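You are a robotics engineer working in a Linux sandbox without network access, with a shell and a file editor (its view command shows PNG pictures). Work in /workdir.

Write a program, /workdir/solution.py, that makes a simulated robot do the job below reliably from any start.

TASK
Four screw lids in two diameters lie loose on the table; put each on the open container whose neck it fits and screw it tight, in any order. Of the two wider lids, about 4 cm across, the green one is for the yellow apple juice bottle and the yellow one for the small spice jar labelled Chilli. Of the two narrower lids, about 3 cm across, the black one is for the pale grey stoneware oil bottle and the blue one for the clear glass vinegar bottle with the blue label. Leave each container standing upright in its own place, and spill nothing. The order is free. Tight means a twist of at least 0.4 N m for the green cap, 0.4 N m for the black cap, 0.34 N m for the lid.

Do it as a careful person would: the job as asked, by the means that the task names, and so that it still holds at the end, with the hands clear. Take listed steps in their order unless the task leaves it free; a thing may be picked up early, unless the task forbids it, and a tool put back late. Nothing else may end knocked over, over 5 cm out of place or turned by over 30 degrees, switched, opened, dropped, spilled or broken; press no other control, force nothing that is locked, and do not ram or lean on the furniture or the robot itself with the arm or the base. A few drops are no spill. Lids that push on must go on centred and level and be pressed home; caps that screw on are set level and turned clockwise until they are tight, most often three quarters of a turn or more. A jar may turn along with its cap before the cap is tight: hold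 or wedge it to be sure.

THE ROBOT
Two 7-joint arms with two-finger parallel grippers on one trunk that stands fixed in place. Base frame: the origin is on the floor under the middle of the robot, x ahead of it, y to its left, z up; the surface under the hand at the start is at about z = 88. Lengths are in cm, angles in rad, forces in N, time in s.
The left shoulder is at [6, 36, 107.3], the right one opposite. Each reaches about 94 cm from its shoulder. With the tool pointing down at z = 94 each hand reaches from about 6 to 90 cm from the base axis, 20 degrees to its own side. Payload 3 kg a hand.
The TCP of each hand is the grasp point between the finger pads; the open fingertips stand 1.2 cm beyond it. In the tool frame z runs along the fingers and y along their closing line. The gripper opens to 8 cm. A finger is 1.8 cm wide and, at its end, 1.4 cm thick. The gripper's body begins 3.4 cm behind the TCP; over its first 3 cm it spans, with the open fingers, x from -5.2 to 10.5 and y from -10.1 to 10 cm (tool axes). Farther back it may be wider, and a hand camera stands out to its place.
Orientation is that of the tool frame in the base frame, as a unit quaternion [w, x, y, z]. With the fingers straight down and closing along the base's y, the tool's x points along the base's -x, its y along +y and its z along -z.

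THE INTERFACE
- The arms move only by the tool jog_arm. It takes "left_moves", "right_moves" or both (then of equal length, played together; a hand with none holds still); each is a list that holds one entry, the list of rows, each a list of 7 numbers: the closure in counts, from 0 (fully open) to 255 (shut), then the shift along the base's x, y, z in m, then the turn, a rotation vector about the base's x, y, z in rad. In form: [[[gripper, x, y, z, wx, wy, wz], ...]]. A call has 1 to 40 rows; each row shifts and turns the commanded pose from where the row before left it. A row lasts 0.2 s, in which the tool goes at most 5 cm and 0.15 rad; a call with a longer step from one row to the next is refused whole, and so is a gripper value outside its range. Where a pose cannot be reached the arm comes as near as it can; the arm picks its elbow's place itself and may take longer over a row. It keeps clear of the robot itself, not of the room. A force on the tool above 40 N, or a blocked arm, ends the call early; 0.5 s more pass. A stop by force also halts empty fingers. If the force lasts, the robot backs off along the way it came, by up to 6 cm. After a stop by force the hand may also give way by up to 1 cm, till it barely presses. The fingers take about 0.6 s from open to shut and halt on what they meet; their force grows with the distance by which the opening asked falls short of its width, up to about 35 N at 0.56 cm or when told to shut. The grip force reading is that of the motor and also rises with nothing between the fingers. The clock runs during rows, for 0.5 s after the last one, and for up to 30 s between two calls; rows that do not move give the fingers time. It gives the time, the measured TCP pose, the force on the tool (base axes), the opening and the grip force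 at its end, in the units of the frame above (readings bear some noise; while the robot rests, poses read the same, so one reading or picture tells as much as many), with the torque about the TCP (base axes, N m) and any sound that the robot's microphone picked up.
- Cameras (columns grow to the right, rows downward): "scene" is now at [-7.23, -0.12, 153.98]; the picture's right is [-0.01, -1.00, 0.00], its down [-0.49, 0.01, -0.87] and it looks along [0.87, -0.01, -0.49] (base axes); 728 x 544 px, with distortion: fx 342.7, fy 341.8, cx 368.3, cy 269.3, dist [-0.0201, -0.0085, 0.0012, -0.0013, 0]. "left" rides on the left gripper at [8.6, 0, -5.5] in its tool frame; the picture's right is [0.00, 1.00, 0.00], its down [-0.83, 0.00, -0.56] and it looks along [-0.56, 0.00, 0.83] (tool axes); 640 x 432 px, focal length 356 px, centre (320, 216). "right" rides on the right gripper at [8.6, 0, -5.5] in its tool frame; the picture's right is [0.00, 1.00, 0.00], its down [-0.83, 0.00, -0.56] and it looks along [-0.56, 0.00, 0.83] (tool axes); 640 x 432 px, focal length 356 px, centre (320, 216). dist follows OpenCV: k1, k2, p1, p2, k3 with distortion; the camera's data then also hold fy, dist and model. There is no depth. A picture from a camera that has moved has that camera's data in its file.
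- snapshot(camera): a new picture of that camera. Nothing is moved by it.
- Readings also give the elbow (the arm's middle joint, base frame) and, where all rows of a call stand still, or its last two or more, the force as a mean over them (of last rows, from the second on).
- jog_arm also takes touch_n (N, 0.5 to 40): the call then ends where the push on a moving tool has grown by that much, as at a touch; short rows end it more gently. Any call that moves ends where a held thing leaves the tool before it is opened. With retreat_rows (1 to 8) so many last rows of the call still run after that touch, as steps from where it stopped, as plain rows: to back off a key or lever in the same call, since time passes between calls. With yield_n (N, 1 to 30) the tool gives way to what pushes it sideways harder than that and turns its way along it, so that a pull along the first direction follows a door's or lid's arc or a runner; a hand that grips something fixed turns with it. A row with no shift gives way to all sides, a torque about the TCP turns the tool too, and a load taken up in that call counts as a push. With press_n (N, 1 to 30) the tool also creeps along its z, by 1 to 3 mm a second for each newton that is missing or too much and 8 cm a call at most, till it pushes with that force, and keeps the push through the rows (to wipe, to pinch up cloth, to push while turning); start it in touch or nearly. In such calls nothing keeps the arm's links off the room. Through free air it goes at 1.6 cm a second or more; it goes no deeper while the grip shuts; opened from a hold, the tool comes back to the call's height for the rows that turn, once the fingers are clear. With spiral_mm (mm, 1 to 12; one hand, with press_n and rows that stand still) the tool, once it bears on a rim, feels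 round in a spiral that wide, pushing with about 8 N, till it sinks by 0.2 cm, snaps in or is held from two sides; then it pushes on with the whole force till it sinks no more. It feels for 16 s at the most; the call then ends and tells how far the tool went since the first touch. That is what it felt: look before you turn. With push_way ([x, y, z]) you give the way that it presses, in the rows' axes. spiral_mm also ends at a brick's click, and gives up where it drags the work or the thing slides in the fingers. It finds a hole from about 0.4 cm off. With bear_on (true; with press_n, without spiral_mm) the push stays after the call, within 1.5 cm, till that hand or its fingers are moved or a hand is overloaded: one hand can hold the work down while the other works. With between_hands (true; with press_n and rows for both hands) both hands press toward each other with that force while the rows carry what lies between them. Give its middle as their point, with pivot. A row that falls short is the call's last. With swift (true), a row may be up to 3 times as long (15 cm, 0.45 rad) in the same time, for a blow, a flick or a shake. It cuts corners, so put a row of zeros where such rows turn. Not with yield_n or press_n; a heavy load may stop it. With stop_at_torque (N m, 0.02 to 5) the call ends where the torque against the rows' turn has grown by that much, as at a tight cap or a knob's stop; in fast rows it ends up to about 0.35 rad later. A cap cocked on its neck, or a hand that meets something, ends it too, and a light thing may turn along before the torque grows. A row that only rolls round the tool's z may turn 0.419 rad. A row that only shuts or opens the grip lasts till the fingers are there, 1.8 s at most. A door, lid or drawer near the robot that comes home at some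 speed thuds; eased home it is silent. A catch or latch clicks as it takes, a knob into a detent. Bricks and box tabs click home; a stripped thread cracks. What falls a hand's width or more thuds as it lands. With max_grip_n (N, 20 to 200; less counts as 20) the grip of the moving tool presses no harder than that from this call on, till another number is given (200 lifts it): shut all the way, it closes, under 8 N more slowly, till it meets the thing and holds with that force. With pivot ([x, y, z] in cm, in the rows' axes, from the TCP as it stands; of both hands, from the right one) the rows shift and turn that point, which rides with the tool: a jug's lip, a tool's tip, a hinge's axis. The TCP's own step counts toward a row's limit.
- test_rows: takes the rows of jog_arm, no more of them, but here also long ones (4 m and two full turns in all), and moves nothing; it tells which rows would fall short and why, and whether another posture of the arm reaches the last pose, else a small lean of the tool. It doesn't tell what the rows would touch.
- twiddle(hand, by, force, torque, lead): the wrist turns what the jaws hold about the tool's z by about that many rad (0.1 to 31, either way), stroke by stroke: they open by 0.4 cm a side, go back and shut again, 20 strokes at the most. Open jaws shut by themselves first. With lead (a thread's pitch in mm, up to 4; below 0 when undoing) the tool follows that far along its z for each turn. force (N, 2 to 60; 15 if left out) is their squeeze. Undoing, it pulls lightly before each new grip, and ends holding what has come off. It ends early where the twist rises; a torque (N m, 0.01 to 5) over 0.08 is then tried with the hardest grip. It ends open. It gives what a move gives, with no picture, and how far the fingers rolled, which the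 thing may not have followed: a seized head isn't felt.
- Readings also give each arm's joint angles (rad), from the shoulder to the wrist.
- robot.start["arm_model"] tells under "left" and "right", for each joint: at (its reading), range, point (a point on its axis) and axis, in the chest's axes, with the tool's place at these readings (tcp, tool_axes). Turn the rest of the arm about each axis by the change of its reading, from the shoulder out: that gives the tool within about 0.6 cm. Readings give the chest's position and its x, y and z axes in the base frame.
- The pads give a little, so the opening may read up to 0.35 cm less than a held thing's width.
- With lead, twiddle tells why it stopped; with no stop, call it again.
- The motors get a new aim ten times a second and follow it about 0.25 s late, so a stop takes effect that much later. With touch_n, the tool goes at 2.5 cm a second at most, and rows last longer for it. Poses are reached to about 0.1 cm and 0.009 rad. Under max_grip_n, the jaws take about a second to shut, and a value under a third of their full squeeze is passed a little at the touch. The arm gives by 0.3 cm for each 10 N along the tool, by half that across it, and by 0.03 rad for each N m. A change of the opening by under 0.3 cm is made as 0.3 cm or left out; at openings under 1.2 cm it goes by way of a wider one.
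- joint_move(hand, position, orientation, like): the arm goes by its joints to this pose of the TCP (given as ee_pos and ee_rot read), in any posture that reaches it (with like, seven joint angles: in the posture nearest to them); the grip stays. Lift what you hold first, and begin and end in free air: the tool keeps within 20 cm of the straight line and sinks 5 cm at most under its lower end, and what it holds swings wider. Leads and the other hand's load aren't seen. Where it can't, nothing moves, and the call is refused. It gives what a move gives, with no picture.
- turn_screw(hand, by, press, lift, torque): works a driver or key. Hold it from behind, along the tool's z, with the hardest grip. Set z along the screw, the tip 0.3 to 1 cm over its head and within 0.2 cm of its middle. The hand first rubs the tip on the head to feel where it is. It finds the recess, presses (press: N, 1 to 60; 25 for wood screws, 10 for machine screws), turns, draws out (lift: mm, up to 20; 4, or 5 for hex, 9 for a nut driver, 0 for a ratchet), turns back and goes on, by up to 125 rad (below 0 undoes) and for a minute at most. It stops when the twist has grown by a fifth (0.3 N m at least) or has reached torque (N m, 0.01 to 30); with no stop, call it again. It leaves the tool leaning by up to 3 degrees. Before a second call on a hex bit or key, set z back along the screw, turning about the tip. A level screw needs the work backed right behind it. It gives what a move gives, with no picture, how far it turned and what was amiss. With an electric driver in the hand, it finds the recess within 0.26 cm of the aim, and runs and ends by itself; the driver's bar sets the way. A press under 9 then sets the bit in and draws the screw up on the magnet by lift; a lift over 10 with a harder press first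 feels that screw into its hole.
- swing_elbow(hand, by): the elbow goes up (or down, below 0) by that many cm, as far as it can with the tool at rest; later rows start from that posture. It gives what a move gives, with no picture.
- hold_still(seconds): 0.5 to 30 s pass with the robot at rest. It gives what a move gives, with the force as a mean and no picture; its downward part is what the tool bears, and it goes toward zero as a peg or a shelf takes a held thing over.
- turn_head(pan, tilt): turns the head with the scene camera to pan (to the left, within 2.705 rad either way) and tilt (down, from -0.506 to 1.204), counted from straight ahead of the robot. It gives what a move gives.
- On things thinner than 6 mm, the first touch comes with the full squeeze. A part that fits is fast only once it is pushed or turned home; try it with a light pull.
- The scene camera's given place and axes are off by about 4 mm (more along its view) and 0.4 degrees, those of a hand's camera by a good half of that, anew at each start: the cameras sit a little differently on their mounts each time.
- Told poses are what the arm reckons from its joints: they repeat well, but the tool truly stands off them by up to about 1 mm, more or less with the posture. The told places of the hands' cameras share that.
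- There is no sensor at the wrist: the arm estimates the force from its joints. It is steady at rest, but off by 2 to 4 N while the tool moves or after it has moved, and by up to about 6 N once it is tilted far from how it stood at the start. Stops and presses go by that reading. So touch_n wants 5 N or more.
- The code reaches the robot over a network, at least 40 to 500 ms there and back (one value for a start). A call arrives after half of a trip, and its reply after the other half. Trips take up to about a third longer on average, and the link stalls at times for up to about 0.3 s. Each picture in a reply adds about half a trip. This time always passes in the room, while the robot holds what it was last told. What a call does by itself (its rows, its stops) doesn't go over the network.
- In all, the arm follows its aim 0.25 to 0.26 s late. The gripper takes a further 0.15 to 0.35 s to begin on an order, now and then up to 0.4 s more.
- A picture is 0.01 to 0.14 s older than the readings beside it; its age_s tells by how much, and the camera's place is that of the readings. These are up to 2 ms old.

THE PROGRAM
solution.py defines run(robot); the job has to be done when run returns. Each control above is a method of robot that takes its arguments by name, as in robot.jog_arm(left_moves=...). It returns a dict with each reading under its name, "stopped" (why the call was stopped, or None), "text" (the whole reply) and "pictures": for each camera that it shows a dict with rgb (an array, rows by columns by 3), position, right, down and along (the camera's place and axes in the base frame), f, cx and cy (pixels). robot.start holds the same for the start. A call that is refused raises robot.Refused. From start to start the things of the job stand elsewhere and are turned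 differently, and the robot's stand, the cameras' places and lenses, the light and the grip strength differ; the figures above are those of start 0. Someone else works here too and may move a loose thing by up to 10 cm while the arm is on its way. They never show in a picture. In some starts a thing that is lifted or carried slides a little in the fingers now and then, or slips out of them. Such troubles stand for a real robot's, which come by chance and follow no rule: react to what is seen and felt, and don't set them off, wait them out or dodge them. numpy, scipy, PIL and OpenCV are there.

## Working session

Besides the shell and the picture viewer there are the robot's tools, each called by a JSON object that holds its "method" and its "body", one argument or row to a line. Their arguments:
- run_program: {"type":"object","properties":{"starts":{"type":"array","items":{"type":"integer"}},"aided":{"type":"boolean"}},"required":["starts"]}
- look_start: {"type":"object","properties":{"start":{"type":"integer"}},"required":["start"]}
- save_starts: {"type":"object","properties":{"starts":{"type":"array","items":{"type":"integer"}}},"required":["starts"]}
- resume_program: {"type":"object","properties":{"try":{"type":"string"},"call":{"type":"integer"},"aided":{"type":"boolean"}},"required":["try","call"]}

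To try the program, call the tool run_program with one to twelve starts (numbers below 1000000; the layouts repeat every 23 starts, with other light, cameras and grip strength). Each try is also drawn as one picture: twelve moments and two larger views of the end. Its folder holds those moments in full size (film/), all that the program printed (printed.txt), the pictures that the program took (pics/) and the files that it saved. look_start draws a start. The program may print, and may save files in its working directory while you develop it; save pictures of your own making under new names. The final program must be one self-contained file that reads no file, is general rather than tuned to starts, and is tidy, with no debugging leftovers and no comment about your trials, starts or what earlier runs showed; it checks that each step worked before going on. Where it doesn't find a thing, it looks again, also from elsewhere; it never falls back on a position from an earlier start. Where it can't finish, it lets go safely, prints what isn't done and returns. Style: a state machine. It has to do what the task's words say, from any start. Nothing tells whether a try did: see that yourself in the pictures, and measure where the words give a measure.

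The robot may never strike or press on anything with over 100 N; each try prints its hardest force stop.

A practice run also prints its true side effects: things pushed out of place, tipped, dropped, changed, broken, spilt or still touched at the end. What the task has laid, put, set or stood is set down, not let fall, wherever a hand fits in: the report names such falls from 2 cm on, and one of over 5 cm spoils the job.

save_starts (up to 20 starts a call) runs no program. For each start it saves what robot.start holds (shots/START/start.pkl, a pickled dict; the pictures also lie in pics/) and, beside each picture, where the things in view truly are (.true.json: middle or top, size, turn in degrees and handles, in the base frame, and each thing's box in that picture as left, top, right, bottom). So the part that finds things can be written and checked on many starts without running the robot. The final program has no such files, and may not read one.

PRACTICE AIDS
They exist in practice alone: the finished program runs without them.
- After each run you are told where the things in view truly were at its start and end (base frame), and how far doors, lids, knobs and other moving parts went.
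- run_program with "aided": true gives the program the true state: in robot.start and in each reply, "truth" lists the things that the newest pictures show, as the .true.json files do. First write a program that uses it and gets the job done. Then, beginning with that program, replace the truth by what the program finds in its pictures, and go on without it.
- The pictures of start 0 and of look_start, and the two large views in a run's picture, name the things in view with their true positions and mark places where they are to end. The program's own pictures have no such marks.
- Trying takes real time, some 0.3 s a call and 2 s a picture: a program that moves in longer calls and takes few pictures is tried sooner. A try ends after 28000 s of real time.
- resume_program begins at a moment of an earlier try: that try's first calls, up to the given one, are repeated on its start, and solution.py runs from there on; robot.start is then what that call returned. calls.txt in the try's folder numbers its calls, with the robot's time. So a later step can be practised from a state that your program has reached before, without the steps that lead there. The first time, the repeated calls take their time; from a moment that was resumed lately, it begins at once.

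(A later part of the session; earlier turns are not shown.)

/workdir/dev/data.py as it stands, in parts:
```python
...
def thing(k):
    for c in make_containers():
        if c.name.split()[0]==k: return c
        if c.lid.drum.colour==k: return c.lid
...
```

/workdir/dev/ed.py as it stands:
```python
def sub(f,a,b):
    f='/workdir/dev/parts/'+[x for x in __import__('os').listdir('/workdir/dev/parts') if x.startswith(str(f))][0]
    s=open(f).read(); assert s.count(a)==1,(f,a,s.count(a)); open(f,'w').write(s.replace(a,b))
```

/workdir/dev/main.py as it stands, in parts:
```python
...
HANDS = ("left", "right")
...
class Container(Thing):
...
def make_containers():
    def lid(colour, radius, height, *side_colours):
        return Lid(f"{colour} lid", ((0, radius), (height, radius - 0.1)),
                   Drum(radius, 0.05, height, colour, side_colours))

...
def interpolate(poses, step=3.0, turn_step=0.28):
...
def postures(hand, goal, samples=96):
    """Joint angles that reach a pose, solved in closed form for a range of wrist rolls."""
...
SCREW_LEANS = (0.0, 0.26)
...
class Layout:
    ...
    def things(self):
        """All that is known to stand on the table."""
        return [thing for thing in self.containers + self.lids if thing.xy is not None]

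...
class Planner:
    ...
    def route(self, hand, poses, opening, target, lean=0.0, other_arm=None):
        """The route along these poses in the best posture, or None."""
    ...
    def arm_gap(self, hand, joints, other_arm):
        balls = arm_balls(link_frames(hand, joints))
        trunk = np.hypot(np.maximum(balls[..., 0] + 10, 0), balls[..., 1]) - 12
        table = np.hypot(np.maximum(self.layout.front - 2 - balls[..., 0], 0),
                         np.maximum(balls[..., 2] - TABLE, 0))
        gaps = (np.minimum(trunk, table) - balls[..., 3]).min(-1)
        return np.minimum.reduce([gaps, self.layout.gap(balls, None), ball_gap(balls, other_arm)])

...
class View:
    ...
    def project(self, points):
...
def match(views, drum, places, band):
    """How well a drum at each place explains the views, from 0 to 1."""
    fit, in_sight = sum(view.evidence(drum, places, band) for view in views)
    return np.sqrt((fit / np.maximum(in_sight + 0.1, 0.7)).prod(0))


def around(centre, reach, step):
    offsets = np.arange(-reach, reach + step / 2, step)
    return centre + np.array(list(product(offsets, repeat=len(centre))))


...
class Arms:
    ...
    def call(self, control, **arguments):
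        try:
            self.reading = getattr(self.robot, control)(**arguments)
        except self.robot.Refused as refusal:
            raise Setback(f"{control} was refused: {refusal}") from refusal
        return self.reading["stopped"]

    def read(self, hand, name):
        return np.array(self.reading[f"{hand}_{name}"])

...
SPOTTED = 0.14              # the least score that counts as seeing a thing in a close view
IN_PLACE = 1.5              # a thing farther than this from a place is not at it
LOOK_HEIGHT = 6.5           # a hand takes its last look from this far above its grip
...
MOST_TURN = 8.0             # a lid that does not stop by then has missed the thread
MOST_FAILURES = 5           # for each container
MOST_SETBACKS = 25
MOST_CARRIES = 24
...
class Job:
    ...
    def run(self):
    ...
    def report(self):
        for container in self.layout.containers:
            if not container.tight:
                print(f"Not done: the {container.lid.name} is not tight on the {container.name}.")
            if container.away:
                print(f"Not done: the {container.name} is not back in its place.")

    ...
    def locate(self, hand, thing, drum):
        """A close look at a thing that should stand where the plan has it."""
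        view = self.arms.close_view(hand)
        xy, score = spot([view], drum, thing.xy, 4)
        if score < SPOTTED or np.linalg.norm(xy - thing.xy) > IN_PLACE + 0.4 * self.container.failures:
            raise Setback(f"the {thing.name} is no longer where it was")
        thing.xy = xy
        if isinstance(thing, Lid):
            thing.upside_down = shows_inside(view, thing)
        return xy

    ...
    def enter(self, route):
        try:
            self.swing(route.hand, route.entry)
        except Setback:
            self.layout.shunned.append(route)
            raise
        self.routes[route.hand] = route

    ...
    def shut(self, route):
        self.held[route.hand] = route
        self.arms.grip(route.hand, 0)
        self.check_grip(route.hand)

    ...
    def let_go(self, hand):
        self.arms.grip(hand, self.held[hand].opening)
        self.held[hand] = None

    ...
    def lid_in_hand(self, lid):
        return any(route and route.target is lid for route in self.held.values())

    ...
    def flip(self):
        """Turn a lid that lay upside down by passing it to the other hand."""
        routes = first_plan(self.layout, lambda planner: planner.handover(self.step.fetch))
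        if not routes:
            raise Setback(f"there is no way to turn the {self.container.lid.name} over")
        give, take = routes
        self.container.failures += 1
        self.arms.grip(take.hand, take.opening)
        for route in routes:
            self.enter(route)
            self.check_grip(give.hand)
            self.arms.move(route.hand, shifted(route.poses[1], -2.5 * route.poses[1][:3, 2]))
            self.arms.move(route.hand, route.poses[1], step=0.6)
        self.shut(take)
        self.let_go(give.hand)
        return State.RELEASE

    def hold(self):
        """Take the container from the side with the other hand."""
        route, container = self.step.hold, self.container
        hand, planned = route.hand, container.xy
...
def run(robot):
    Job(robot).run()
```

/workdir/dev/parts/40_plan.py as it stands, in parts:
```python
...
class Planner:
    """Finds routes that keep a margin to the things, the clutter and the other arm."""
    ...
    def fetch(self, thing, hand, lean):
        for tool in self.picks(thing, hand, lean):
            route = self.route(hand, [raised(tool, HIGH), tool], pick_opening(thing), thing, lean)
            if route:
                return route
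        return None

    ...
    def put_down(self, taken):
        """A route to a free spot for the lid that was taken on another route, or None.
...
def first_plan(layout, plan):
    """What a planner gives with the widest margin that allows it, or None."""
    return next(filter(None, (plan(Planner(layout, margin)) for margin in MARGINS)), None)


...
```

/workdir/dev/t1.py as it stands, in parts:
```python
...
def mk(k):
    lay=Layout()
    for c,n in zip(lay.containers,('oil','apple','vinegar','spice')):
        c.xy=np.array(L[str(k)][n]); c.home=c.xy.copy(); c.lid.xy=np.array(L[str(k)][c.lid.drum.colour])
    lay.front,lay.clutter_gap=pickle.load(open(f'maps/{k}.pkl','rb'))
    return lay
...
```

{"method": "resume_program", "body": {
  "try": "runs/025_start103",
  "call": 294,
  "aided": true
}}

```text
start 103: the program ran to its end; ended at 1588 s after 461 calls; force stops 0; side effects: oil bottle/cap was dropped, not set down; vinegar/cap was dropped, not set down; spice chilli/cap was dropped, not set down; juice bottle/cap was dropped, not set down; picture: runs/027_start103/film.png
truly, at the start (base frame, cm): apple juice bottle middle [44.3, 39.6, 97.9], turned 101.0 degrees; stoneware oil bottle middle [55.8, 17.3, 98.6], turned 137.0 degrees; condiment bottle middle [52.4, -3.6, 99.6], turned 10.0 degrees; spice jar middle [51.6, -22.1, 93.0], turned -49.0 degrees; lid middle [45.0, -13.0, 88.9], turned -90.0 degrees; lid middle [45.0, 1.0, 88.9], turned -90.0 degrees; green cap middle [45.0, 30.0, 88.8], turned -90.0 degrees; black cap middle [45.0, 15.0, 88.8], turned -90.0 degrees
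truly, at the end (base frame, cm): apple juice bottle middle [44.4, 39.6, 97.9], turned 92.0 degrees; stoneware oil bottle middle [55.8, 17.3, 98.6], turned 138.0 degrees; condiment bottle middle [52.6, -3.2, 99.6], turned 11.0 degrees; spice jar middle [51.5, -22.4, 93.0], turned -58.0 degrees; green cap middle [44.4, 39.6, 107.3], turned 92.0 degrees; black cap middle [55.8, 17.3, 108.9], turned -160.0 degrees; lid middle [51.5, -22.4, 97.5], turned -53.0 degrees; lid middle [52.6, -3.2, 110.7], turned -129.0 degrees
locate black lid right [0.85 0.55]
FETCH: the right hand does not have the black lid in its grip
locate black lid left [0.28 0.78]
FETCH: the left hand does not have the black lid in its grip
```

```bash
cd /workdir/dev; grep -n -A3 "put_down.*g[0-9][0-9] n3" ../runs/027_start103/log.txt | grep -v joint | cut -c1-140; echo; grep -n -B1 -A1 "^      black" ../runs/027_start103/log.txt | cut -c1-130 | head -50
```

```text
80:62 t750 put_down jog_a l g89 n3 d[0. 0. 0.] w0.00  -> [43.97, -14.09, 90.5] F[-1.4, -0.7, 0.1] T0.14 w5.15/0.0   Q[1.1, 0.7, -0.3, 1.5, 0
81-      black [40.6, -12.6, 88.8] tilt 180 yaw -127.0
82-63 t755 survey jog_a l g89 n21 d[ 0.   0.  29.5] w0.00  -> [44.02, -14.05, 120.06] F[-0.1, 0.6, -0.6] T0.01 w5.17/0.2   Q[1.0, 0.7, -0.2,
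--
138:105 t842 put_down jog_a l g89 n3 d[0. 0. 0.] w0.00  -> [47.01, 7.06, 90.45] F[0.2, -0.3, 0.1] T0.34 w5.17/0.1   Q[0.1, 0.1, 0.5, 2.6, 0.
139-      black [47.0, 6.9, 88.8] tilt 0 yaw -40.0
140-106 t847 survey jog_a l g89 n21 d[ 0.    0.   29.55] w-0.00  -> [46.95, 7.04, 120.05] F[-0.6, -0.4, -1.3] T0.05 w5.17/0.1   Q[0.1, -0.4,
--
500:370 t1413 put_down jog_a r g89 n3 d[0. 0. 0.] w0.00  -> [44.01, 3.99, 90.44] F[-1.1, -3.4, 2.3] T-0.02 w5.17/0.1   Q[0.6, 0.4, 0.3, 1.9,
501-      blue [43.8, 3.4, 88.9] tilt 0 yaw -116.0
502-371 t1418 survey jog_a r g89 n21 d[ 0.    0.   29.56] w0.00  -> [43.98, 4.02, 119.99] F[-1.5, -3.9, -0.3] T-0.09 w5.19/0.1   Q[0.6, 0.2,

25-      yellow [46.6, -3.1, 88.9] tilt 0 yaw -80.0
26:      black [67.1, -6.1, 89.6] tilt 90 yaw -93.0
27-19 t652 fetch joint r   -> [67.24, -6.19, 120.02] F[-1.3, -0.6, -0.1] T-0.15 w5.17/0.1   Q[-0.6, 0.9, 1.6, 1.5, -1.0, 1.5, 0.5]
--
32-24 t664 fetch:black jog_a r g255 n3 d[0. 0. 0.] w0.00  -> [68.0, -5.57, 89.76] F[-1.1, -1.8, -0.4] T0.02 w0.0/24.1   Q[-0.5, 1.
33:      black [54.6, -12.8, 89.6] tilt 90 yaw -153.0
34-25 t666 release jog_a r g89 n3 d[0. 0. 0.] w0.00  -> [68.0, -5.57, 89.76] F[-1.1, -1.8, -0.3] T0.03 w5.24/0.1   Q[-0.5, 1.1, 1.
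35:      black [50.7, -14.8, 89.6] tilt 90 yaw 27.0
36-26 t671 release jog_a r g89 n22 d[ 0.    0.   30.24] w0.00  -> [67.97, -5.61, 120.05] F[-1.6, -0.2, -1.8] T-0.16 w5.24/0.0   Q[
--
61-51 t720 fetch:black jog_a l g255 n3 d[0. 0. 0.] w0.00  -> [51.03, -14.01, 89.59] F[-1.7, 0.1, -0.6] T0.31 w1.56/31.0   Q[1.4, 0
62:      black [50.2, -14.6, 89.6] tilt 85 yaw 45.0
63-52 t724 release jog_a l g255 n22 d[ 0.    0.   30.41] w-0.00  -> [50.96, -13.99, 120.08] F[-1.9, 0.0, -0.4] T0.23 w1.56/30.8   
64:      black [50.1, -14.6, 120.1] tilt 85 yaw 46.0
65-53 t728 release joint l   -> [53.96, 20.44, 129.45] F[-1.1, -0.8, -1.1] T0.29 w1.56/30.9   Q[0.7, -0.2, -0.4, 1.7, 0.2, 1.6, 0.
66:      black [53.0, 20.6, 129.5] tilt 70 yaw 17.0
67-54 t730 release joint l   -> [36.18, 38.17, 131.84] F[-0.7, -0.6, -0.8] T0.18 w1.56/31.0   Q[0.0, -0.8, -0.1, 2.2, 0.1, 1.6, -0
68:      black [35.7, 39.0, 131.7] tilt 89 yaw -53.0
69-55 snap scene survey
--
72-58 t737 put_down joint l   -> [50.86, 18.0, 133.43] F[-0.2, -0.1, -2.1] T0.22 w1.56/31.2   Q[0.5, -0.1, -0.2, 1.5, 0.2, 1.9, -0
73:      black [50.8, 19.0, 133.4] tilt 74 yaw -53.0
74-59 t739 put_down joint l   -> [44.02, -14.03, 119.97] F[-2.5, -0.1, -2.0] T0.0 w1.56/30.9   Q[1.0, 0.7, -0.3, 0.7, 0.2, 2.1, -0
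75:      black [44.4, -13.1, 120.1] tilt 65 yaw -79.0
76-60 t746 put_down jog_a l g255 n32 d[ -0.02   0.03 -27.07] w0.00  -> [44.0, -13.93, 93.01] F[0.0, -0.5, -1.1] T0.13 w1.56/30.9  
77:      black [44.4, -13.0, 93.1] tilt 65 yaw -79.0
78-61 t748 put_down jog_a l g255 n10 d[ 0.   -0.07 -2.61] w0.00  -> [43.97, -14.08, 90.48] F[-0.7, -0.5, -0.5] T0.15 w1.56/31.0   
79:      black [44.4, -13.2, 90.6] tilt 65 yaw -79.0
80-62 t750 put_down jog_a l g89 n3 d[0. 0. 0.] w0.00  -> [43.97, -14.09, 90.5] F[-1.4, -0.7, 0.1] T0.14 w5.15/0.0   Q[1.1, 0.7, -0
81:      black [40.6, -12.6, 88.8] tilt 180 yaw -127.0
82-63 t755 survey jog_a l g89 n21 d[ 0.   0.  29.5] w0.00  -> [44.02, -14.05, 120.06] F[-0.1, 0.6, -0.6] T0.01 w5.17/0.2   Q[1.0, 
--
96-77 t785 fetch:black jog_a r g255 n22 d[ 0.   0.  30.3] w-0.00  -> [40.56, -12.53, 119.94] F[-1.5, -1.1, -0.5] T-0.15 w3.06/30.8
97:      black [40.6, -12.6, 119.1] tilt 180 yaw -127.0
98-78 t787 fetch:black joint r   -> [39.3, -23.95, 128.12] F[-2.3, -1.1, -1.8] T-0.25 w3.06/31.2   Q[-0.1, -0.8, 0.3, 2.3, 0.3, 1.
99:      black [39.3, -24.0, 127.2] tilt 179 yaw -124.0
100-79 t788 fetch:black joint r   -> [36.11, -38.19, 131.88] F[-0.8, -1.6, -0.5] T-0.11 w3.06/31.2   Q[0.0, -0.8, -0.1, 2.2, 0.1, 
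101:      black [36.1, -38.3, 131.0] tilt 177 yaw -125.0
102-80 t789 flip jog_a l g89 n3 d[0. 0. 0.] w0.00  -> [36.14, 38.22, 131.9] F[-0.8, -0.9, 0.0] T0.19 w5.17/0.0   Q[0.0, -0.8, -0.1
103-81 t791 flip joint r   -> [44.05, -20.73, 132.1] F[-1.6, -1.1, -0.7] T-0.15 w3.06/31.6   Q[0.5, -0.7, -0.3, 2.3, 0.7, 1.2, -0.
104:      black [44.0, -20.1, 131.5] tilt 130 yaw -155.0
105-82 t793 flip joint r   -> [48.5, -9.49, 127.48] F[-0.8, 1.7, -0.5] T-0.24 w3.06/31.0   Q[0.9, -0.6, -0.5, 2.4, 1.3, 0.8, 0.5]
106:      black [48.6, -8.6, 127.4] tilt 90 yaw 180.0
107-83 t796 flip jog_a r g255 n8 d[ 1.05  5.33 -1.03] w-0.00  -> [49.63, -4.08, 126.36] F[-1.6, 1.0, 0.7] T-0.28 w3.06/31.3   Q[1.
108:      black [49.7, -3.2, 126.3] tilt 90 yaw 180.0
109-84 t797 flip jog_a r g255 n5 d[ 0.37  2.34 -0.36] w-0.00  -> [49.98, -1.78, 126.02] F[-2.6, 1.4, -0.3] T-0.42 w3.06/31.0   Q[1
110:      black [50.0, -0.9, 126.0] tilt 90 yaw 179.0
111-85 t799 flip joint l   -> [41.89, 17.61, 126.38] F[0.7, -0.3, -1.6] T0.22 w5.17/0.0   Q[-0.2, -0.6, 0.3, 2.2, 0.9, 1.6, -1.0]
--
121-95 t818 release jog_a l g255 n10 d[-0.01  8.01  0.01] w0.00  -> [50.01, 7.91, 125.97] F[2.6, -3.4, -0.7] T0.34 w3.06/30.9   Q[
```

```bash
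cd /workdir/dev; cat summ.py; python3 summ.py '022*' | cut -c1-220 | head -70
```

```text
import sys,re,glob
for f in sorted(glob.glob(f'/workdir/runs/{sys.argv[1]}/log.txt')):
    print(f.split('/')[-2]); cur=None; tag=''; out=''; n=0
    for l in open(f):
        if l[0]!=' ':
            w=l.split(); tag=w[2] if len(w)>2 else ''
            if 'press_n' in l: out+=' S' if 'spiral' in l else ' P'
            if 'REFUSED' in l: out+=' [refused]'
            m=re.search(r' w[\d.]+/([\d.]+)',l)
            if m and tag=='tighten' and float(m[1])>10: force=m[1]
        elif '# aim' in l:
            if out: print(out,'F',force)
            out='  '+l.strip()[6:]
        elif '# tw' in l and tag=='tighten':
            w=l.split(); out+=f" {float(w[4])*100:.0f}"+(f"@{float(w[5]):.0f}" if len(w)>5 else '')
    print(out,'F',force)
022_start114
  oil [ 0.05  0.47 -0.19] 6 P S 19@120 23@120 66@117 70@113 76@109 75@105 F 32.2
  apple [ 0.   -0.05  0.02] 4 P S 3@247 0@247 41@245 53@241 71@237 71@233 F 32.3
  vinegar [0.05 0.15 0.04] 1 P S 22@182 18@182 48@179 73@175 94@175 97@174 F 31.8
  spice [0.01 0.05 0.07] 2 P 12@4 12@4 62@0 74@357 79@352 81@350 F 31.9
022_start124
  apple [-0.01  0.02  0.01] 0 P 12@260 10@261 40@257 59@252 68@249 79@247 [refused] [refused] F 31.3
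  oil [-0.02 -0.05 -0.07] 0 P -5@74 -12@74 45@72 40@71 30@71 24@71 43@70 42@68 54@66 F 30.7
  spice [ 0.18 -0.11  0.04] 1 P S 23@185 25@185 72@182 79@178 91@173 95@170 F 30.6
022_start125
  oil [ 0.11 -0.06  0.03] 0 P S 21@58 16@58 62@55 70@52 75@50 82@48 F 32.7
  apple [ 0.05  0.08 -0.  ] 0 P S 29@37 29@37 73@34 84@30 93@26 94@21 F 32.0
  spice [ 0.07 -0.02  0.02] 0 P 27@195 27@195 60@192 71@188 74@185 91@181 89@176 F 31.7
  vinegar [-0.07  0.03  0.02] 0 P 9@105 12@105 88@104 85@104 76@104 72@104 F 32.3
022_start126
  oil [ 0.14 -0.27  0.08] 0 P S 10@326 -6@326 23@322 46@317 52@314 68@310 66@306 F 33.3
  apple [-0.06  0.08  0.  ] 0 P S -3@156 2@156 37@153 51@149 53@148 67@144 F 32.5
  vinegar [-0.02  0.08  0.01] 3 P 2@294 8@294 58@294 46@294 38@294 62@293 64@294 48@293 51@293 [refused] [refused] F 32.7
  spice [-0.11 -0.14 -0.02] 0 P S 9@2 3@2 58@359 62@356 71@352 19@349 55@349 87@349 F 33.2
022_start127
  oil [0.05 0.19 0.03] 1 P S 23@17 24@17 62@14 70@10 85@6 84@3 F 39.8
  apple [ 0.01  0.06 -0.06] 0 P S 11@69 10@69 67@66 81@63 87@58 93@54 F 40.0
  vinegar [-0.05  0.05 -0.05] 0 P -1@117 15@117 38@113 50@109 51@110 55@110 82@110 F 39.5
  spice [-0.01 -0.14 -0.08] 0 P S 28@278 23@278 70@275 65@272 79@267 85@263 53@263 104@263 F 40.0
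022_start128
  oil [-0.13 -0.08 -0.  ] 0 P -4@162 -3@162 43@159 55@155 61@153 52@153 F 43.9
  apple [-0.08 -0.02 -0.15] 0 P 29@114 36@114 90@111 94@108 103@103 114@99 F 43.9
  vinegar [-0.06  0.19  0.03] 0 P S 32@356 35@356 68@353 80@349 108@349 89@349 [refused] F 43.6
  spice [-0.23  0.01 -0.08] 1 P S 0@99 -1@99 56@97 66@92 65@88 80@87 F 43.0
022_start129
  vinegar [ 0.01 -0.1   0.03] 0 P S 8@228 2@228 36@225 40@220 62@217 103@216 F 45.4
  spice [-0.04  0.06  0.08] 0 P 18@131 13@131 16@127 28@122 26@117 26@113 26@108 28@104 15@99 32@95 32@90 35@85 18@81 32@76 20@76 23@76 7@343 8@343 70@341 62@336 78@335 118@335 F 43.7
  oil [-0.05 -0.05  0.06] 0 P S 21@17 20@17 67@15 80@11 84@7 88@3 F 44.8
  apple [ 0.01  0.06 -0.03] 1 P 18@212 8@212 10@207 8@203 13@198 21@194 17@189 17@184 10@180 19@175 15@171 11@166 9@161 17@157 15@157 15@157 19@98 1@98 44@94 60@91 71@87 79@82 F 45.2
022_start130
  apple [-0.04  0.01 -0.06] 0 P -5@140 -5@140 32@137 43@132 54@128 71@124 F 27.8
  vinegar [-0.1   0.03  0.07] 0 P S 28@223 24@223 22@218 19@213 27@209 26@204 23@200 21@195 26@190 25@186 14@181 13@177 18@172 20@168 24@168 39@168 31@124 27@124 91@124 86@124 90@124 87@124 F 27.0
  spice [-0.07 -0.18 -0.06] 3 P S 7@220 2@220 42@216 47@212 55@208 70@204 78@200 F 27.8
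  oil [-0.04  0.04 -0.18] 1 P 35@133 30@133 62@130 76@126 86@122 87@120 94@119 F 27.9
022_start131
  vinegar [-0.09 -0.01  0.05] 0 P 7@233 0@233 34@231 32@226 83@224 76@223 F 32.8
  apple [-0.08 -0.26 -0.16] 3 P S -13@130 -8@130 30@125 44@121 61@118 63@114 F 33.2
  oil [-0.05  0.05 -0.07] 1 P -0@149 -20@149 26@146 44@142 53@137 63@134 F 32.7
  spice [-0.09 -0.16 -0.  ] 0 P S -26@178 -24@178 16@176 33@171 37@167 20@168 F 33.0
022_start132
  oil [ 0.15 -0.16 -0.1 ] 1 P S -10@216 -18@216 20@213 33@209 39@205 53@200 F 43.7
  spice [-0.19 -0.08  0.01] 0 P S -16@188 -18@188 -12@184 -4@179 -10@175 -11@170 -7@166 -7@161 -2@156 -11@152 -11@147 -10@143 -9@138 -5@134 -3@134 -11@134 -6@39 -2@39 29@37 42@32 59@28 52@23 56@19 F 44.2
  apple [-0.04 -0.08 -0.08] 1 P -7@325 -20@325 14@320 47@317 49@312 58@308 F 43.7
  vinegar [-0.01 -0.03  0.03] 0 P -11@239 -2@239 42@236 69@236 58@236 73@236 F 43.6
022_start133
  oil [-0.07 -0.04 -0.05] 0 P 3@259 2@259 55@256 70@252 70@250 66@250 F 34.3
  apple [0.03 0.07 0.06] 0 P S 5@300 -1@300 45@297 50@293 66@288 72@284 [refused] [refused] F 33.6
  spice [0.05 0.01 0.02] 0 P -15@285 -12@285 38@282 51@278 49@273 69@273 F 34.1
  vinegar [-0.07  0.14  0.05] 1 P -1@88 -4@88 24@84 24@80 55@79 75@78 64@79 F 34.2
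022_start134
  oil [-0.03  0.14 -0.09] 1 P S 17@200 19@200 61@198 69@193 75@189 80@185 F 27.4
  apple [-0.06  0.02 -0.05] 0 P 8@355 8@355 56@353 67@349 49@349 65@348 F 26.7
  vinegar [-0.05 -0.03  0.08] 0 P 16@160 14@160 85@158 78@158 72@158 66@158 F 26.8
  spice [-0.12  0.01 -0.02] 1 P 18@246 16@246 73@244 77@240 56@240 55@238 73@238 89@234 F 27.2
```

```bash
cd /workdir/dev; cat build.py; python3 -m pyflakes main.py 2>&1 | head; python3 -m pycodestyle --max-line-length=120 main.py 2>&1 | head; awk 'length>112{print FILENAME": "FNR": "length}' main.py; python3 - <<'E'
import ast,re,collections
s=open('main.py').read(); t=ast.parse(s)
names=[n.name for n in ast.walk(t) if isinstance(n,(ast.FunctionDef,ast.ClassDef))]+[x.id for n in t.body if isinstance(n,ast.Assign) for x in ast.walk(n.targets[0]) if isinstance(x,ast.Name)]
names+=[a.asname or a.name for n in t.body if isinstance(n,(ast.Import,ast.ImportFrom)) for a in n.names]
print([n for n in set(names) if len(re.findall(r'\b'+n+r'\b',s))<2])
print([n.name for n in ast.walk(t) if isinstance(n,ast.FunctionDef) and not ast.get_docstring(n) and n.end_lineno-n.lineno>4])
E
grep -n -B3 -A2 "^# ------" main.py | head -70
```

```text
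import glob
src=''.join(open(p).read() for p in sorted(glob.glob('/workdir/dev/parts/*.py'))).rstrip()+'\n'
open('/workdir/dev/main.py','w').write(src)
python3.13: No module named pyflakes
python3.13: No module named pycodestyle
main.py: 628: 113
main.py: 665: 114
main.py: 768: 115
main.py: 787: 114
main.py: 811: 114
main.py: 837: 114
main.py: 897: 116
main.py: 898: 115
main.py: 909: 117
main.py: 926: 118
main.py: 928: 114
main.py: 1291: 115
['unscrew', 'resume', 'give_up', 'choose', 'seat', 'flip', 'tighten', 'release']
['make_containers', 'interpolate', '__init__', 'arm_gap', 'fetch', '__init__', 'project', '__init__', 'call', '__init__', 'run', 'report', 'enter']
28-    """A step did not work out as planned."""
29-
30-
31:# ---------------------------------------------------------------- the things
32-
33-@dataclass
--
157-    ]
158-
159-
160:# ---------------------------------------------------------------- arm geometry
161-
162-def pose(position, axes):
--
327-    return (np.sqrt(np.maximum(squared, 0)) - others[:, 3] - balls[..., 3:]).min((-1, -2))
328-
329-
330:# ---------------------------------------------------------------- planning
331-
332-HIGH = TABLE + 32           # an overhead hand passes over everything at this height
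--
703-    return None, None
704-
705-
706:# ---------------------------------------------------------------- seeing
707-
708-# Ranges of hue (degrees), saturation and brightness (as a share of the table's).
--
947-    return error
948-
949-
950:# ---------------------------------------------------------------- moving
951-
952-SHUT = 255
--
1053-        return self.view(hand, [hand])
1054-
1055-
1056:# ---------------------------------------------------------------- the job
1057-
1058-FOUND = 0.45                # the least match that counts as seeing a thing in a survey
```

```bash
cd /workdir/dev; cat t8.py | head -40
```

```text
from t1 import *
policy=sys.argv[1]; seed=int(sys.argv[2]); tot=0; fails=0
for k in map(int,sys.argv[3:]):
    lay=mk(k); log=[]; t0=time.time(); rng=np.random.default_rng(seed*100+k)
    for t in lay.things: t.true=t.xy.copy()
    def look():
        for t in lay.things: t.xy=t.true+(rng.normal(0,0.2,2) if seed else 0)
    last=None
    for it in range(30):
        look()
        todo=[c for c in lay.containers if not c.capped]
        away=[c for c in lay.containers if np.linalg.norm(c.true-c.home)>0.1]
        def back(cs):
            for c in cs:
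                r=first_plan(lay,lambda P:P.carry(c,c.home))
                if r: c.true=c.home.copy(); log.append('back'); return True
        if policy=='soon' and last=='close' and back([c for c in away if c.capped]): continue
        c,st=next_step(lay,todo)
        if isinstance(st,Teamwork):
            c.capped=True; c.lid.xy=None; log.append(f'{c.name[:3].upper()}:{st.hold.hand[0]}'); last='close'
        elif st:
            th=st.target; new=st.poses[-1][:2,3]; log.append(f"{th.name[:3]}{(new-th.xy).round().astype(int).tolist()}".replace(' ','')); th.true=new; last='carry'; tot+=1
        elif back(away): pass
        else:
            if todo or away: log.append('FAIL'); fails+=1
            break
    else: log.append('FAIL loop'); fails+=1
    if len(log)>4: print(k,'%.0fs'%(time.time()-t0),' '.join(log),flush=True)
print(policy,'carries',tot,'fails',fails)
```

```bash
cd /workdir/dev; export OMP_NUM_THREADS=1 OPENBLAS_NUM_THREADS=1; python3 - <<'E'
from ed import sub
sub(70,'''        self.shut(take)
        self.let_go(give.hand)
''','''        try:
            self.shut(take)
        except Setback:
            self.let_go(take.hand)
            raise
        self.let_go(give.hand)
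''')
sub(70,'''MOST_FAILURES = 5           # for each container
MOST_SETBACKS = 25''','''MOST_FAILURES = 7           # for each container
MOST_SETBACKS = 35''')
sub(70,'''        if score < SPOTTED or np.linalg.norm(xy - thing.xy) > IN_PLACE + 0.4 * self.container.failures:''','''        if score < SPOTTED or np.linalg.norm(xy - thing.xy) > IN_PLACE + 0.3 * self.container.failures:''')
sub(70,'''IN_PLACE = 1.5              # a thing farther than this from a place is not at it''','''IN_PLACE = 1.5              # a hand follows a thing this far off its plan, and farther after failures''')
E
python3 build.py; cat > t38.py <<'E'
from t1 import *
n=bad=0; T=[]
for k in range(23):
    lay=mk(k)
    for c in lay.containers:
        for h in HANDS:
            for lean in SCREW_LEANS:
                r=Planner(lay,0.9).fetch(c.lid,h,lean)
                if not r: continue
                xy=c.lid.xy; c.lid.xy=None; t=time.time(); p=first_plan(lay,lambda P:P.put_down(r)); T.append(time.time()-t); c.lid.xy=xy; n+=1
                if not p: bad+=1; print(k,c.name,h,lean)
print(n,bad,np.mean(T),max(T))
E
python3 t38.py
```

```text
287 0 0.031532152189194945 0.11104249954223633
```

```bash
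cd /workdir/dev; export OMP_NUM_THREADS=1 OPENBLAS_NUM_THREADS=1; python3 - <<'E'
from ed import sub
sub(70,'''        """Place every thing that is not in a hand or on a neck; returns the poorest match."""
''','''        """Place every thing that is not in a hand or on a neck, and the clutter; returns the poorest match.

        The first view is the scene camera's, whose place is corrected by where it shows the things.
        """
''')
sub(70,'''        in_hand = [route.target for route in self.held.values() if route]
        loose = [each.lid for each in layout.containers if not each.capped and each.lid not in in_hand]
''','''        loose = [each.lid for each in layout.containers if not (each.capped or self.lid_in_hand(each.lid))]
''')
sub(70,'''    def lid_in_hand(self, lid):
        return any(route and route.target is lid for route in self.held.values())

''','')
sub(70,'''    def has_loose_lid(self, hand):''','''    def lid_in_hand(self, lid):
        return any(route and route.target is lid for route in self.held.values())

    def has_loose_lid(self, hand):''')
sub(70,'''    def report(self):
''','''    def report(self):
        """Print what is not done."""
''')
sub(70,'''    def enter(self, route):
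''','''    def enter(self, route):
        """Swing to the start of a route; one that cannot be got to is not planned again."""
''')
sub(70,'''    def run(self):
''','''    def run(self):
        """Go from state to state; the routes on which a setback came are not planned again."""
''')
sub(70,'''        for container in self.layout.containers:
            if container.xy is not None and container.lid.xy is None and not self.lid_in_hand(container.lid):
                container.capped |= match(views, container.crown, around(container.xy, 0.6, 0.2), 0.4).max() > 0.36
''','''        for each in self.layout.containers:
            if each.xy is not None and each.lid.xy is None and not self.lid_in_hand(each.lid):
                each.capped |= match(views, each.crown, around(each.xy, 0.6, 0.2), 0.4).max() > CROWNED
''')
sub(70,'''SPOTTED = ''','''CROWNED = 0.36              # the least match that counts as seeing a missing lid on its neck
SPOTTED = ''')
sub(70,'''        """Find all things, if need be with more views from other postures."""''','''        """Find all things, if need be with more views from other postures; a missing lid may be on its neck."""''')
sub(40,'''    def arm_gap(self, hand, joints, other_arm):
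''','''    def arm_gap(self, hand, joints, other_arm):
        """The least gap between an arm and the trunk, the table, the things or the other arm."""
''')
sub(40,'''    def fetch(self, thing, hand, lean):
''','''    def fetch(self, thing, hand, lean):
        """A route straight down to the grip on a thing, or None."""
''')
sub(30,'''def interpolate(poses, step=3.0, turn_step=0.28):
''','''def interpolate(poses, step=3.0, turn_step=0.28):
    """Closely spaced poses along the straight ways from each of these to the next."""
''')
sub(50,'''    def project(self, points):
''','''    def project(self, points):
        """The pixels at which points of the base frame are seen."""
''')
sub(60,'''    def call(self, control, **arguments):
''','''    def call(self, control, **arguments):
        """Use a control and keep its readings; returns why it stopped early, if it did."""
''')
sub(20,'''def make_containers():
''','''def make_containers():
    """The four containers of the job, each with its lid."""

''')
E
python3 build.py; python3 -c "import main"; awk 'length>120' main.py; cp main.py ../solution.py
```

```text
(no output)
```

{"method": "run_program", "body": {
  "starts": [200,201,202,203,204,205,206,207,208,209,210,211]
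}}

```text
start 200: the program ran to its end; ended at 840 s after 366 calls; force stops 0; side effects: none; picture: runs/028_start200/film.png
truly, at the start (base frame, cm): apple juice bottle middle [46.1, 44.1, 97.9], turned 157.0 degrees; stoneware oil bottle middle [56.5, 23.1, 98.6], turned -92.0 degrees; condiment bottle middle [55.4, -33.0, 99.6], turned -124.0 degrees; spice jar middle [44.6, 16.2, 93.0], turned 90.0 degrees; green cap middle [50.0, 30.0, 88.8], turned -90.0 degrees; lid middle [50.0, -13.0, 88.9], turned -90.0 degrees; black cap middle [50.0, 15.0, 88.8], turned -90.0 degrees; lid middle [50.0, 1.0, 88.9], turned -90.0 degrees
truly, at the end (base frame, cm): apple juice bottle middle [46.3, 43.8, 97.9], turned 156.0 degrees; stoneware oil bottle middle [56.7, 22.9, 98.6], turned -95.0 degrees; condiment bottle middle [54.6, -32.6, 99.6], turned -122.0 degrees; spice jar middle [44.7, 16.0, 93.0], turned 83.0 degrees; green cap middle [46.3, 43.8, 107.3], turned -134.0 degrees; lid middle [54.6, -32.6, 110.7], turned 38.0 degrees; black cap middle [56.7, 22.9, 108.9], turned -160.0 degrees; lid middle [44.7, 16.0, 97.4], turned 6.0 degrees

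start 201: the program ran to its end; ended at 750 s after 305 calls; force stops 0; side effects: none; picture: runs/028_start201/film.png
truly, at the start (base frame, cm): apple juice bottle middle [60.2, 36.8, 97.9], turned -117.0 degrees; stoneware oil bottle middle [57.1, 17.0, 98.6], turned -92.0 degrees; condiment bottle middle [57.8, -26.0, 99.6], turned -33.0 degrees; spice jar middle [57.4, 0.6, 93.0], turned 147.0 degrees; lid middle [50.0, -18.0, 88.9], turned -90.0 degrees; lid middle [50.0, -4.0, 88.9], turned -90.0 degrees
truly, at the end (base frame, cm): apple juice bottle middle [60.3, 36.9, 97.9], turned -112.0 degrees; stoneware oil bottle middle [57.2, 17.1, 98.6], turned -95.0 degrees; condiment bottle middle [57.9, -26.1, 99.6], turned -36.0 degrees; spice jar middle [57.0, 0.7, 93.0], turned 131.0 degrees; lid middle [57.9, -26.1, 110.7], turned 178.0 degrees; green cap middle [60.3, 36.9, 107.3], turned -107.0 degrees; black cap middle [57.2, 17.1, 108.9], turned 108.0 degrees
SEAT: the blue lid has slid in the fingers

start 202: the program ran to its end; ended at 772 s after 330 calls; force stops 1, the hardest at 40 N; side effects: none; picture: runs/028_start202/film.png
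truly, at the start (base frame, cm): apple juice bottle middle [58.4, 24.3, 97.9], turned -37.0 degrees; stoneware oil bottle middle [60.3, 7.9, 98.6], turned -62.0 degrees; condiment bottle middle [57.8, -17.9, 99.6], turned -125.0 degrees; spice jar middle [46.9, -11.8, 93.0], turned 107.0 degrees; lid middle [50.0, -18.0, 88.9], turned -90.0 degrees; green cap middle [50.0, 25.0, 88.8], turned -90.0 degrees; black cap middle [50.0, 10.0, 88.8], turned -90.0 degrees; lid middle [50.0, -4.0, 88.9], turned -90.0 degrees; lime middle [85.0, -29.5, 92.4], turned -87.0 degrees
truly, at the end (base frame, cm): apple juice bottle middle [58.4, 24.4, 97.9], turned -38.0 degrees; stoneware oil bottle middle [60.3, 7.5, 98.6], turned -63.0 degrees; condiment bottle middle [58.0, -18.4, 99.6], turned -121.0 degrees; spice jar middle [47.1, -11.9, 93.0], turned 105.0 degrees; green cap middle [58.4, 24.4, 107.4], turned -87.0 degrees; lid middle [58.0, -18.4, 110.7], turned -41.0 degrees; lid middle [47.1, -11.9, 97.4], turned -166.0 degrees

start 203: the program ran to its end; ended at 610 s after 269 calls; force stops 0; side effects: none; picture: runs/028_start203/film.png
truly, at the start (base frame, cm): apple juice bottle middle [53.7, 44.2, 97.9], turned -56.0 degrees; stoneware oil bottle middle [59.3, 20.7, 98.6], turned -122.0 degrees; condiment bottle middle [54.5, -37.5, 99.6], turned -49.0 degrees; spice jar middle [56.8, 1.2, 93.0], turned -66.0 degrees; green cap middle [50.0, 25.0, 88.8], turned -90.0 degrees; lid middle [50.0, -18.0, 88.9], turned -90.0 degrees; lid middle [50.0, -4.0, 88.9], turned -90.0 degrees; red cherry middle [75.5, 39.3, 89.6], turned 160.0 degrees; red cherry middle [76.1, 36.7, 89.6], turned -149.0 degrees; black cap middle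 [50.0, 10.0, 88.8], turned -90.0 degrees; red cherry middle [77.3, 41.3, 89.6], turned 110.0 degrees; red cherry middle [78.4, 35.4, 89.6], turned -90.0 degrees; red cherry middle [78.5, 38.4, 89.6], turned -100.0 degrees; white cherry bowl middle [78.5, 38.5, 90.1], turned -90.0 degrees
truly, at the end (base frame, cm): apple juice bottle middle [53.8, 43.4, 97.9], turned -57.0 degrees; stoneware oil bottle middle [59.2, 20.7, 98.6], turned -122.0 degrees; condiment bottle middle [54.6, -37.5, 99.6], turned -44.0 degrees; spice jar middle [56.5, 1.2, 93.0], turned -73.0 degrees; lid middle [54.6, -37.5, 110.7], turned 177.0 degrees; green cap middle [53.8, 43.4, 107.4], turned -67.0 degrees; black cap middle [59.2, 20.7, 108.9], turned 77.0 degrees

start 204: the program ran to its end; ended at 562 s after 261 calls; force stops 0; side effects: none; picture: runs/028_start204/film.png
truly, at the start (base frame, cm): apple juice bottle middle [57.7, 36.4, 97.9], turned -169.0 degrees; stoneware oil bottle middle [56.0, 14.5, 98.6], turned -51.0 degrees; condiment bottle middle [41.2, -35.0, 99.6], turned -1.0 degrees; spice jar middle [50.1, -2.6, 93.0], turned 42.0 degrees; lid middle [45.0, -9.0, 88.9], turned -90.0 degrees; lid middle [45.0, -23.0, 88.9], turned -90.0 degrees; red cherry middle [71.1, 31.7, 89.6], turned -149.0 degrees; red cherry middle [70.5, 34.3, 89.6], turned 160.0 degrees; red cherry middle [73.4, 30.4, 89.6], turned -90.0 degrees; red cherry middle [73.5, 33.4, 89.6], turned -100.0 degrees
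truly, at the end (base frame, cm): apple juice bottle middle [57.6, 36.4, 97.9], turned -170.0 degrees; stoneware oil bottle middle [56.0, 15.0, 98.6], turned -49.0 degrees; condiment bottle middle [41.1, -35.0, 99.6], turned -1.0 degrees; spice jar middle [50.1, -2.6, 93.0], turned 41.0 degrees; lid middle [41.1, -35.0, 110.7], turned 159.0 degrees; green cap middle [57.6, 36.4, 107.4], turned -161.0 degrees; black cap middle [56.0, 15.0, 108.9], turned 149.0 degrees

start 205: the program ran to its end; ended at 745 s after 304 calls; force stops 0; side effects: none; picture: runs/028_start205/film.png
truly, at the start (base frame, cm): apple juice bottle middle [44.2, 32.0, 97.9], turned -97.0 degrees; stoneware oil bottle middle [59.8, 26.5, 98.6], turned -152.0 degrees; condiment bottle middle [60.3, -16.8, 99.6], turned 64.0 degrees; spice jar middle [58.9, -8.2, 93.0], turned -154.0 degrees; green cap middle [50.0, 20.0, 88.8], turned -90.0 degrees; black cap middle [50.0, 5.0, 88.8], turned -90.0 degrees; lid middle [50.0, -23.0, 88.9], turned -90.0 degrees; lid middle [50.0, -9.0, 88.9], turned -90.0 degrees
truly, at the end (base frame, cm): apple juice bottle middle [44.2, 32.1, 97.9], turned -98.0 degrees; stoneware oil bottle middle [59.8, 26.5, 98.6], turned -153.0 degrees; condiment bottle middle [60.3, -16.9, 99.6], turned 63.0 degrees; spice jar middle [59.2, -8.0, 93.0], turned -163.0 degrees; green cap middle [44.2, 32.1, 107.3], turned -113.0 degrees; black cap middle [59.8, 26.5, 108.9], turned -49.0 degrees; lid middle [60.3, -16.9, 110.7], turned -47.0 degrees

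start 206: the program ran to its end; ended at 687 s after 291 calls; force stops 0; side effects: none; picture: runs/028_start206/film.png
truly, at the start (base frame, cm): apple juice bottle middle [49.1, 39.8, 97.9], turned -68.0 degrees; stoneware oil bottle middle [58.8, 19.9, 98.6], turned -51.0 degrees; condiment bottle middle [55.0, -30.4, 99.6], turned -23.0 degrees; spice jar middle [59.5, -21.9, 93.0], turned 91.0 degrees; black cap middle [50.0, 15.0, 88.8], turned -90.0 degrees; lid middle [50.0, -13.0, 88.9], turned -90.0 degrees; green cap middle [50.0, 30.0, 88.8], turned -90.0 degrees; lid middle [50.0, 1.0, 88.9], turned -90.0 degrees
truly, at the end (base frame, cm): apple juice bottle middle [49.2, 39.8, 97.9], turned -68.0 degrees; stoneware oil bottle middle [58.8, 19.9, 98.6], turned -52.0 degrees; condiment bottle middle [55.0, -30.3, 99.6], turned -24.0 degrees; spice jar middle [59.7, -21.7, 93.0], turned 89.0 degrees; green cap middle [49.2, 39.8, 107.4], turned 165.0 degrees; lid middle [55.0, -30.3, 110.7], turned 160.0 degrees; black cap middle [58.8, 19.9, 108.9], turned 46.0 degrees; lid middle [59.7, -21.7, 97.4], turned 143.0 degrees

start 207: the program ran to its end; ended at 881 s after 357 calls; force stops 0; side effects: none; picture: runs/028_start207/film.png
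truly, at the start (base frame, cm): apple juice bottle middle [52.1, 32.7, 97.9], turned 63.0 degrees; stoneware oil bottle middle [64.7, 5.4, 98.6], turned -95.0 degrees; condiment bottle middle [65.5, -31.7, 99.6], turned -151.0 degrees; spice jar middle [61.1, -22.2, 93.0], turned -138.0 degrees; lid middle [55.0, -23.0, 88.9], turned -90.0 degrees; green cap middle [55.0, 20.0, 88.8], turned -90.0 degrees; black cap middle [55.0, 5.0, 88.8], turned -90.0 degrees
truly, at the end (base frame, cm): apple juice bottle middle [52.1, 32.7, 97.9], turned 64.0 degrees; stoneware oil bottle middle [64.7, 4.8, 98.6], turned -99.0 degrees; condiment bottle middle [65.3, -31.7, 99.6], turned -152.0 degrees; spice jar middle [61.0, -22.4, 93.0], turned -127.0 degrees; green cap middle [52.1, 32.7, 107.3], turned -109.0 degrees; lid middle [65.3, -31.7, 110.7], turned 65.0 degrees

start 208: the program ran to its end; ended at 630 s after 286 calls; force stops 0; side effects: none; picture: runs/028_start208/film.png
truly, at the start (base frame, cm): apple juice bottle middle [54.5, 34.2, 97.9], turned 88.0 degrees; stoneware oil bottle middle [60.2, 5.6, 98.6], turned 96.0 degrees; condiment bottle middle [53.0, -34.8, 99.6], turned 36.0 degrees; spice jar middle [49.1, -12.2, 93.0], turned 35.0 degrees; green cap middle [50.0, 25.0, 88.8], turned -90.0 degrees; black cap middle [50.0, 10.0, 88.8], turned -90.0 degrees; lid middle [50.0, -18.0, 88.9], turned -90.0 degrees; lime middle [85.0, -29.5, 92.4], turned -87.0 degrees; parsley bunch middle [90.0, -59.1, 107.7], turned -90.0 degrees; lime middle [86.4, -37.1, 92.5], turned -90.0 degrees; lime middle [88.3, -24.2, 92.5], turned -92.0 degrees
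truly, at the end (base frame, cm): apple juice bottle middle [54.5, 34.2, 97.9], turned 88.0 degrees; stoneware oil bottle middle [60.2, 5.6, 98.6], turned 96.0 degrees; condiment bottle middle [52.9, -35.0, 99.6], turned 37.0 degrees; spice jar middle [49.3, -12.4, 93.0], turned 29.0 degrees; lid middle [52.9, -35.0, 110.7], turned 149.0 degrees; green cap middle [54.5, 34.2, 107.4], turned -148.0 degrees; lid middle [49.3, -12.4, 97.4], turned -83.0 degrees

start 209: the program ran to its end; ended at 712 s after 289 calls; force stops 0; side effects: none; picture: runs/028_start209/film.png
truly, at the start (base frame, cm): apple juice bottle middle [60.8, 17.3, 97.9], turned -3.0 degrees; stoneware oil bottle middle [61.7, 2.6, 98.6], turned -3.0 degrees; condiment bottle middle [59.9, -41.3, 99.6], turned 164.0 degrees; spice jar middle [56.6, -15.5, 93.0], turned 22.0 degrees; black cap middle [50.0, 5.0, 88.8], turned -90.0 degrees; green cap middle [50.0, 20.0, 88.8], turned -90.0 degrees; lid middle [50.0, -23.0, 88.9], turned -90.0 degrees; lid middle [50.0, -9.0, 88.9], turned -90.0 degrees
truly, at the end (base frame, cm): apple juice bottle middle [60.8, 17.3, 97.9], turned -4.0 degrees; stoneware oil bottle middle [61.7, 2.6, 98.6], turned -4.0 degrees; condiment bottle middle [59.7, -41.2, 99.6], turned 165.0 degrees; spice jar middle [56.6, -15.5, 93.0], turned 22.0 degrees; lid middle [59.7, -41.2, 110.7], turned -152.0 degrees; green cap middle [60.8, 17.3, 107.4], turned -7.0 degrees

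start 210: the program ran to its end; ended at 698 s after 312 calls; force stops 0; side effects: none; picture: runs/028_start210/film.png
truly, at the start (base frame, cm): apple juice bottle middle [61.5, 28.4, 97.9], turned -21.0 degrees; stoneware oil bottle middle [56.8, 13.3, 98.6], turned -84.0 degrees; condiment bottle middle [56.7, -31.8, 99.6], turned 168.0 degrees; spice jar middle [56.1, -16.6, 93.0], turned 38.0 degrees; lid middle [50.0, -18.0, 88.9], turned -90.0 degrees; green cap middle [50.0, 25.0, 88.8], turned -90.0 degrees; lid middle [50.0, -4.0, 88.9], turned -90.0 degrees; black cap middle [50.0, 10.0, 88.8], turned -90.0 degrees
truly, at the end (base frame, cm): apple juice bottle middle [61.7, 28.3, 97.9], turned -22.0 degrees; stoneware oil bottle middle [56.8, 13.3, 98.6], turned -84.0 degrees; condiment bottle middle [56.7, -31.9, 99.6], turned 169.0 degrees; spice jar middle [56.1, -16.5, 93.0], turned 37.0 degrees; lid middle [56.7, -31.9, 110.7], turned 31.0 degrees; green cap middle [61.7, 28.3, 107.4], turned 154.0 degrees; black cap middle [56.8, 13.3, 108.9], turned 171.0 degrees

start 211: the program ran to its end; ended at 602 s after 266 calls; force stops 0; side effects: none; picture: runs/028_start211/film.png
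truly, at the start (base frame, cm): apple juice bottle middle [54.5, 39.1, 97.9], turned -91.0 degrees; stoneware oil bottle middle [58.6, 22.9, 98.6], turned -49.0 degrees; condiment bottle middle [54.8, -28.1, 99.6], turned 114.0 degrees; spice jar middle [45.1, 2.1, 93.0], turned 0.0 degrees; lid middle [50.0, -18.0, 88.9], turned -90.0 degrees; lid middle [50.0, -4.0, 88.9], turned -90.0 degrees; green cap middle [50.0, 25.0, 88.8], turned -90.0 degrees
truly, at the end (base frame, cm): apple juice bottle middle [54.5, 39.1, 97.9], turned -91.0 degrees; stoneware oil bottle middle [58.6, 22.8, 98.6], turned -51.0 degrees; condiment bottle middle [54.8, -28.1, 99.6], turned 114.0 degrees; spice jar middle [45.1, 2.1, 93.0], turned -3.0 degrees; lid middle [54.8, -28.1, 110.7], turned 132.0 degrees; green cap middle [54.5, 39.1, 107.4], turned -56.0 degrees; black cap middle [58.6, 22.8, 108.8], turned 136.0 degrees
```

```bash
cd /workdir/dev; cat > endsheet.py <<'E'
import sys,glob,cv2,numpy as np,json
ims=[]
for d in sorted(glob.glob(f'/workdir/runs/{sys.argv[1]}')):
    f=sorted(glob.glob(d+'/pics/*_scene.png'))[-1]; im=cv2.imread(f)
    im=cv2.resize(im[150:330,150:590],None,fx=1.45,fy=1.45,interpolation=cv2.INTER_CUBIC)
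    cv2.putText(im,d.split('start')[-1],(5,20),0,0.7,(255,255,255),2); ims.append(im)
while len(ims)%3: ims.append(0*ims[0])
cv2.imwrite('/workdir/out/a.png',np.vstack([np.hstack(ims[i:i+3]) for i in range(0,len(ims),3)]))
E
python3 endsheet.py '028*'; ls ../runs/028_start202 ../runs/028_start202/pics | head -20; grep -v -E "snapshot|joint_move$|jog_arm$" ../runs/028_start202/calls.txt | head; cat ../runs/028_start202/printed.txt
```

```text
../runs/028_start202:
calls.txt
film
film.png
pics
printed.txt
solution.py

../runs/028_start202/pics:
000_left.json
000_left.png
000_right.json
000_right.png
000_scene.json
000_scene.png
007_scene.json
007_scene.png
008_left.json
008_left.png
009_right.json
1 1.4 s turn_head
```

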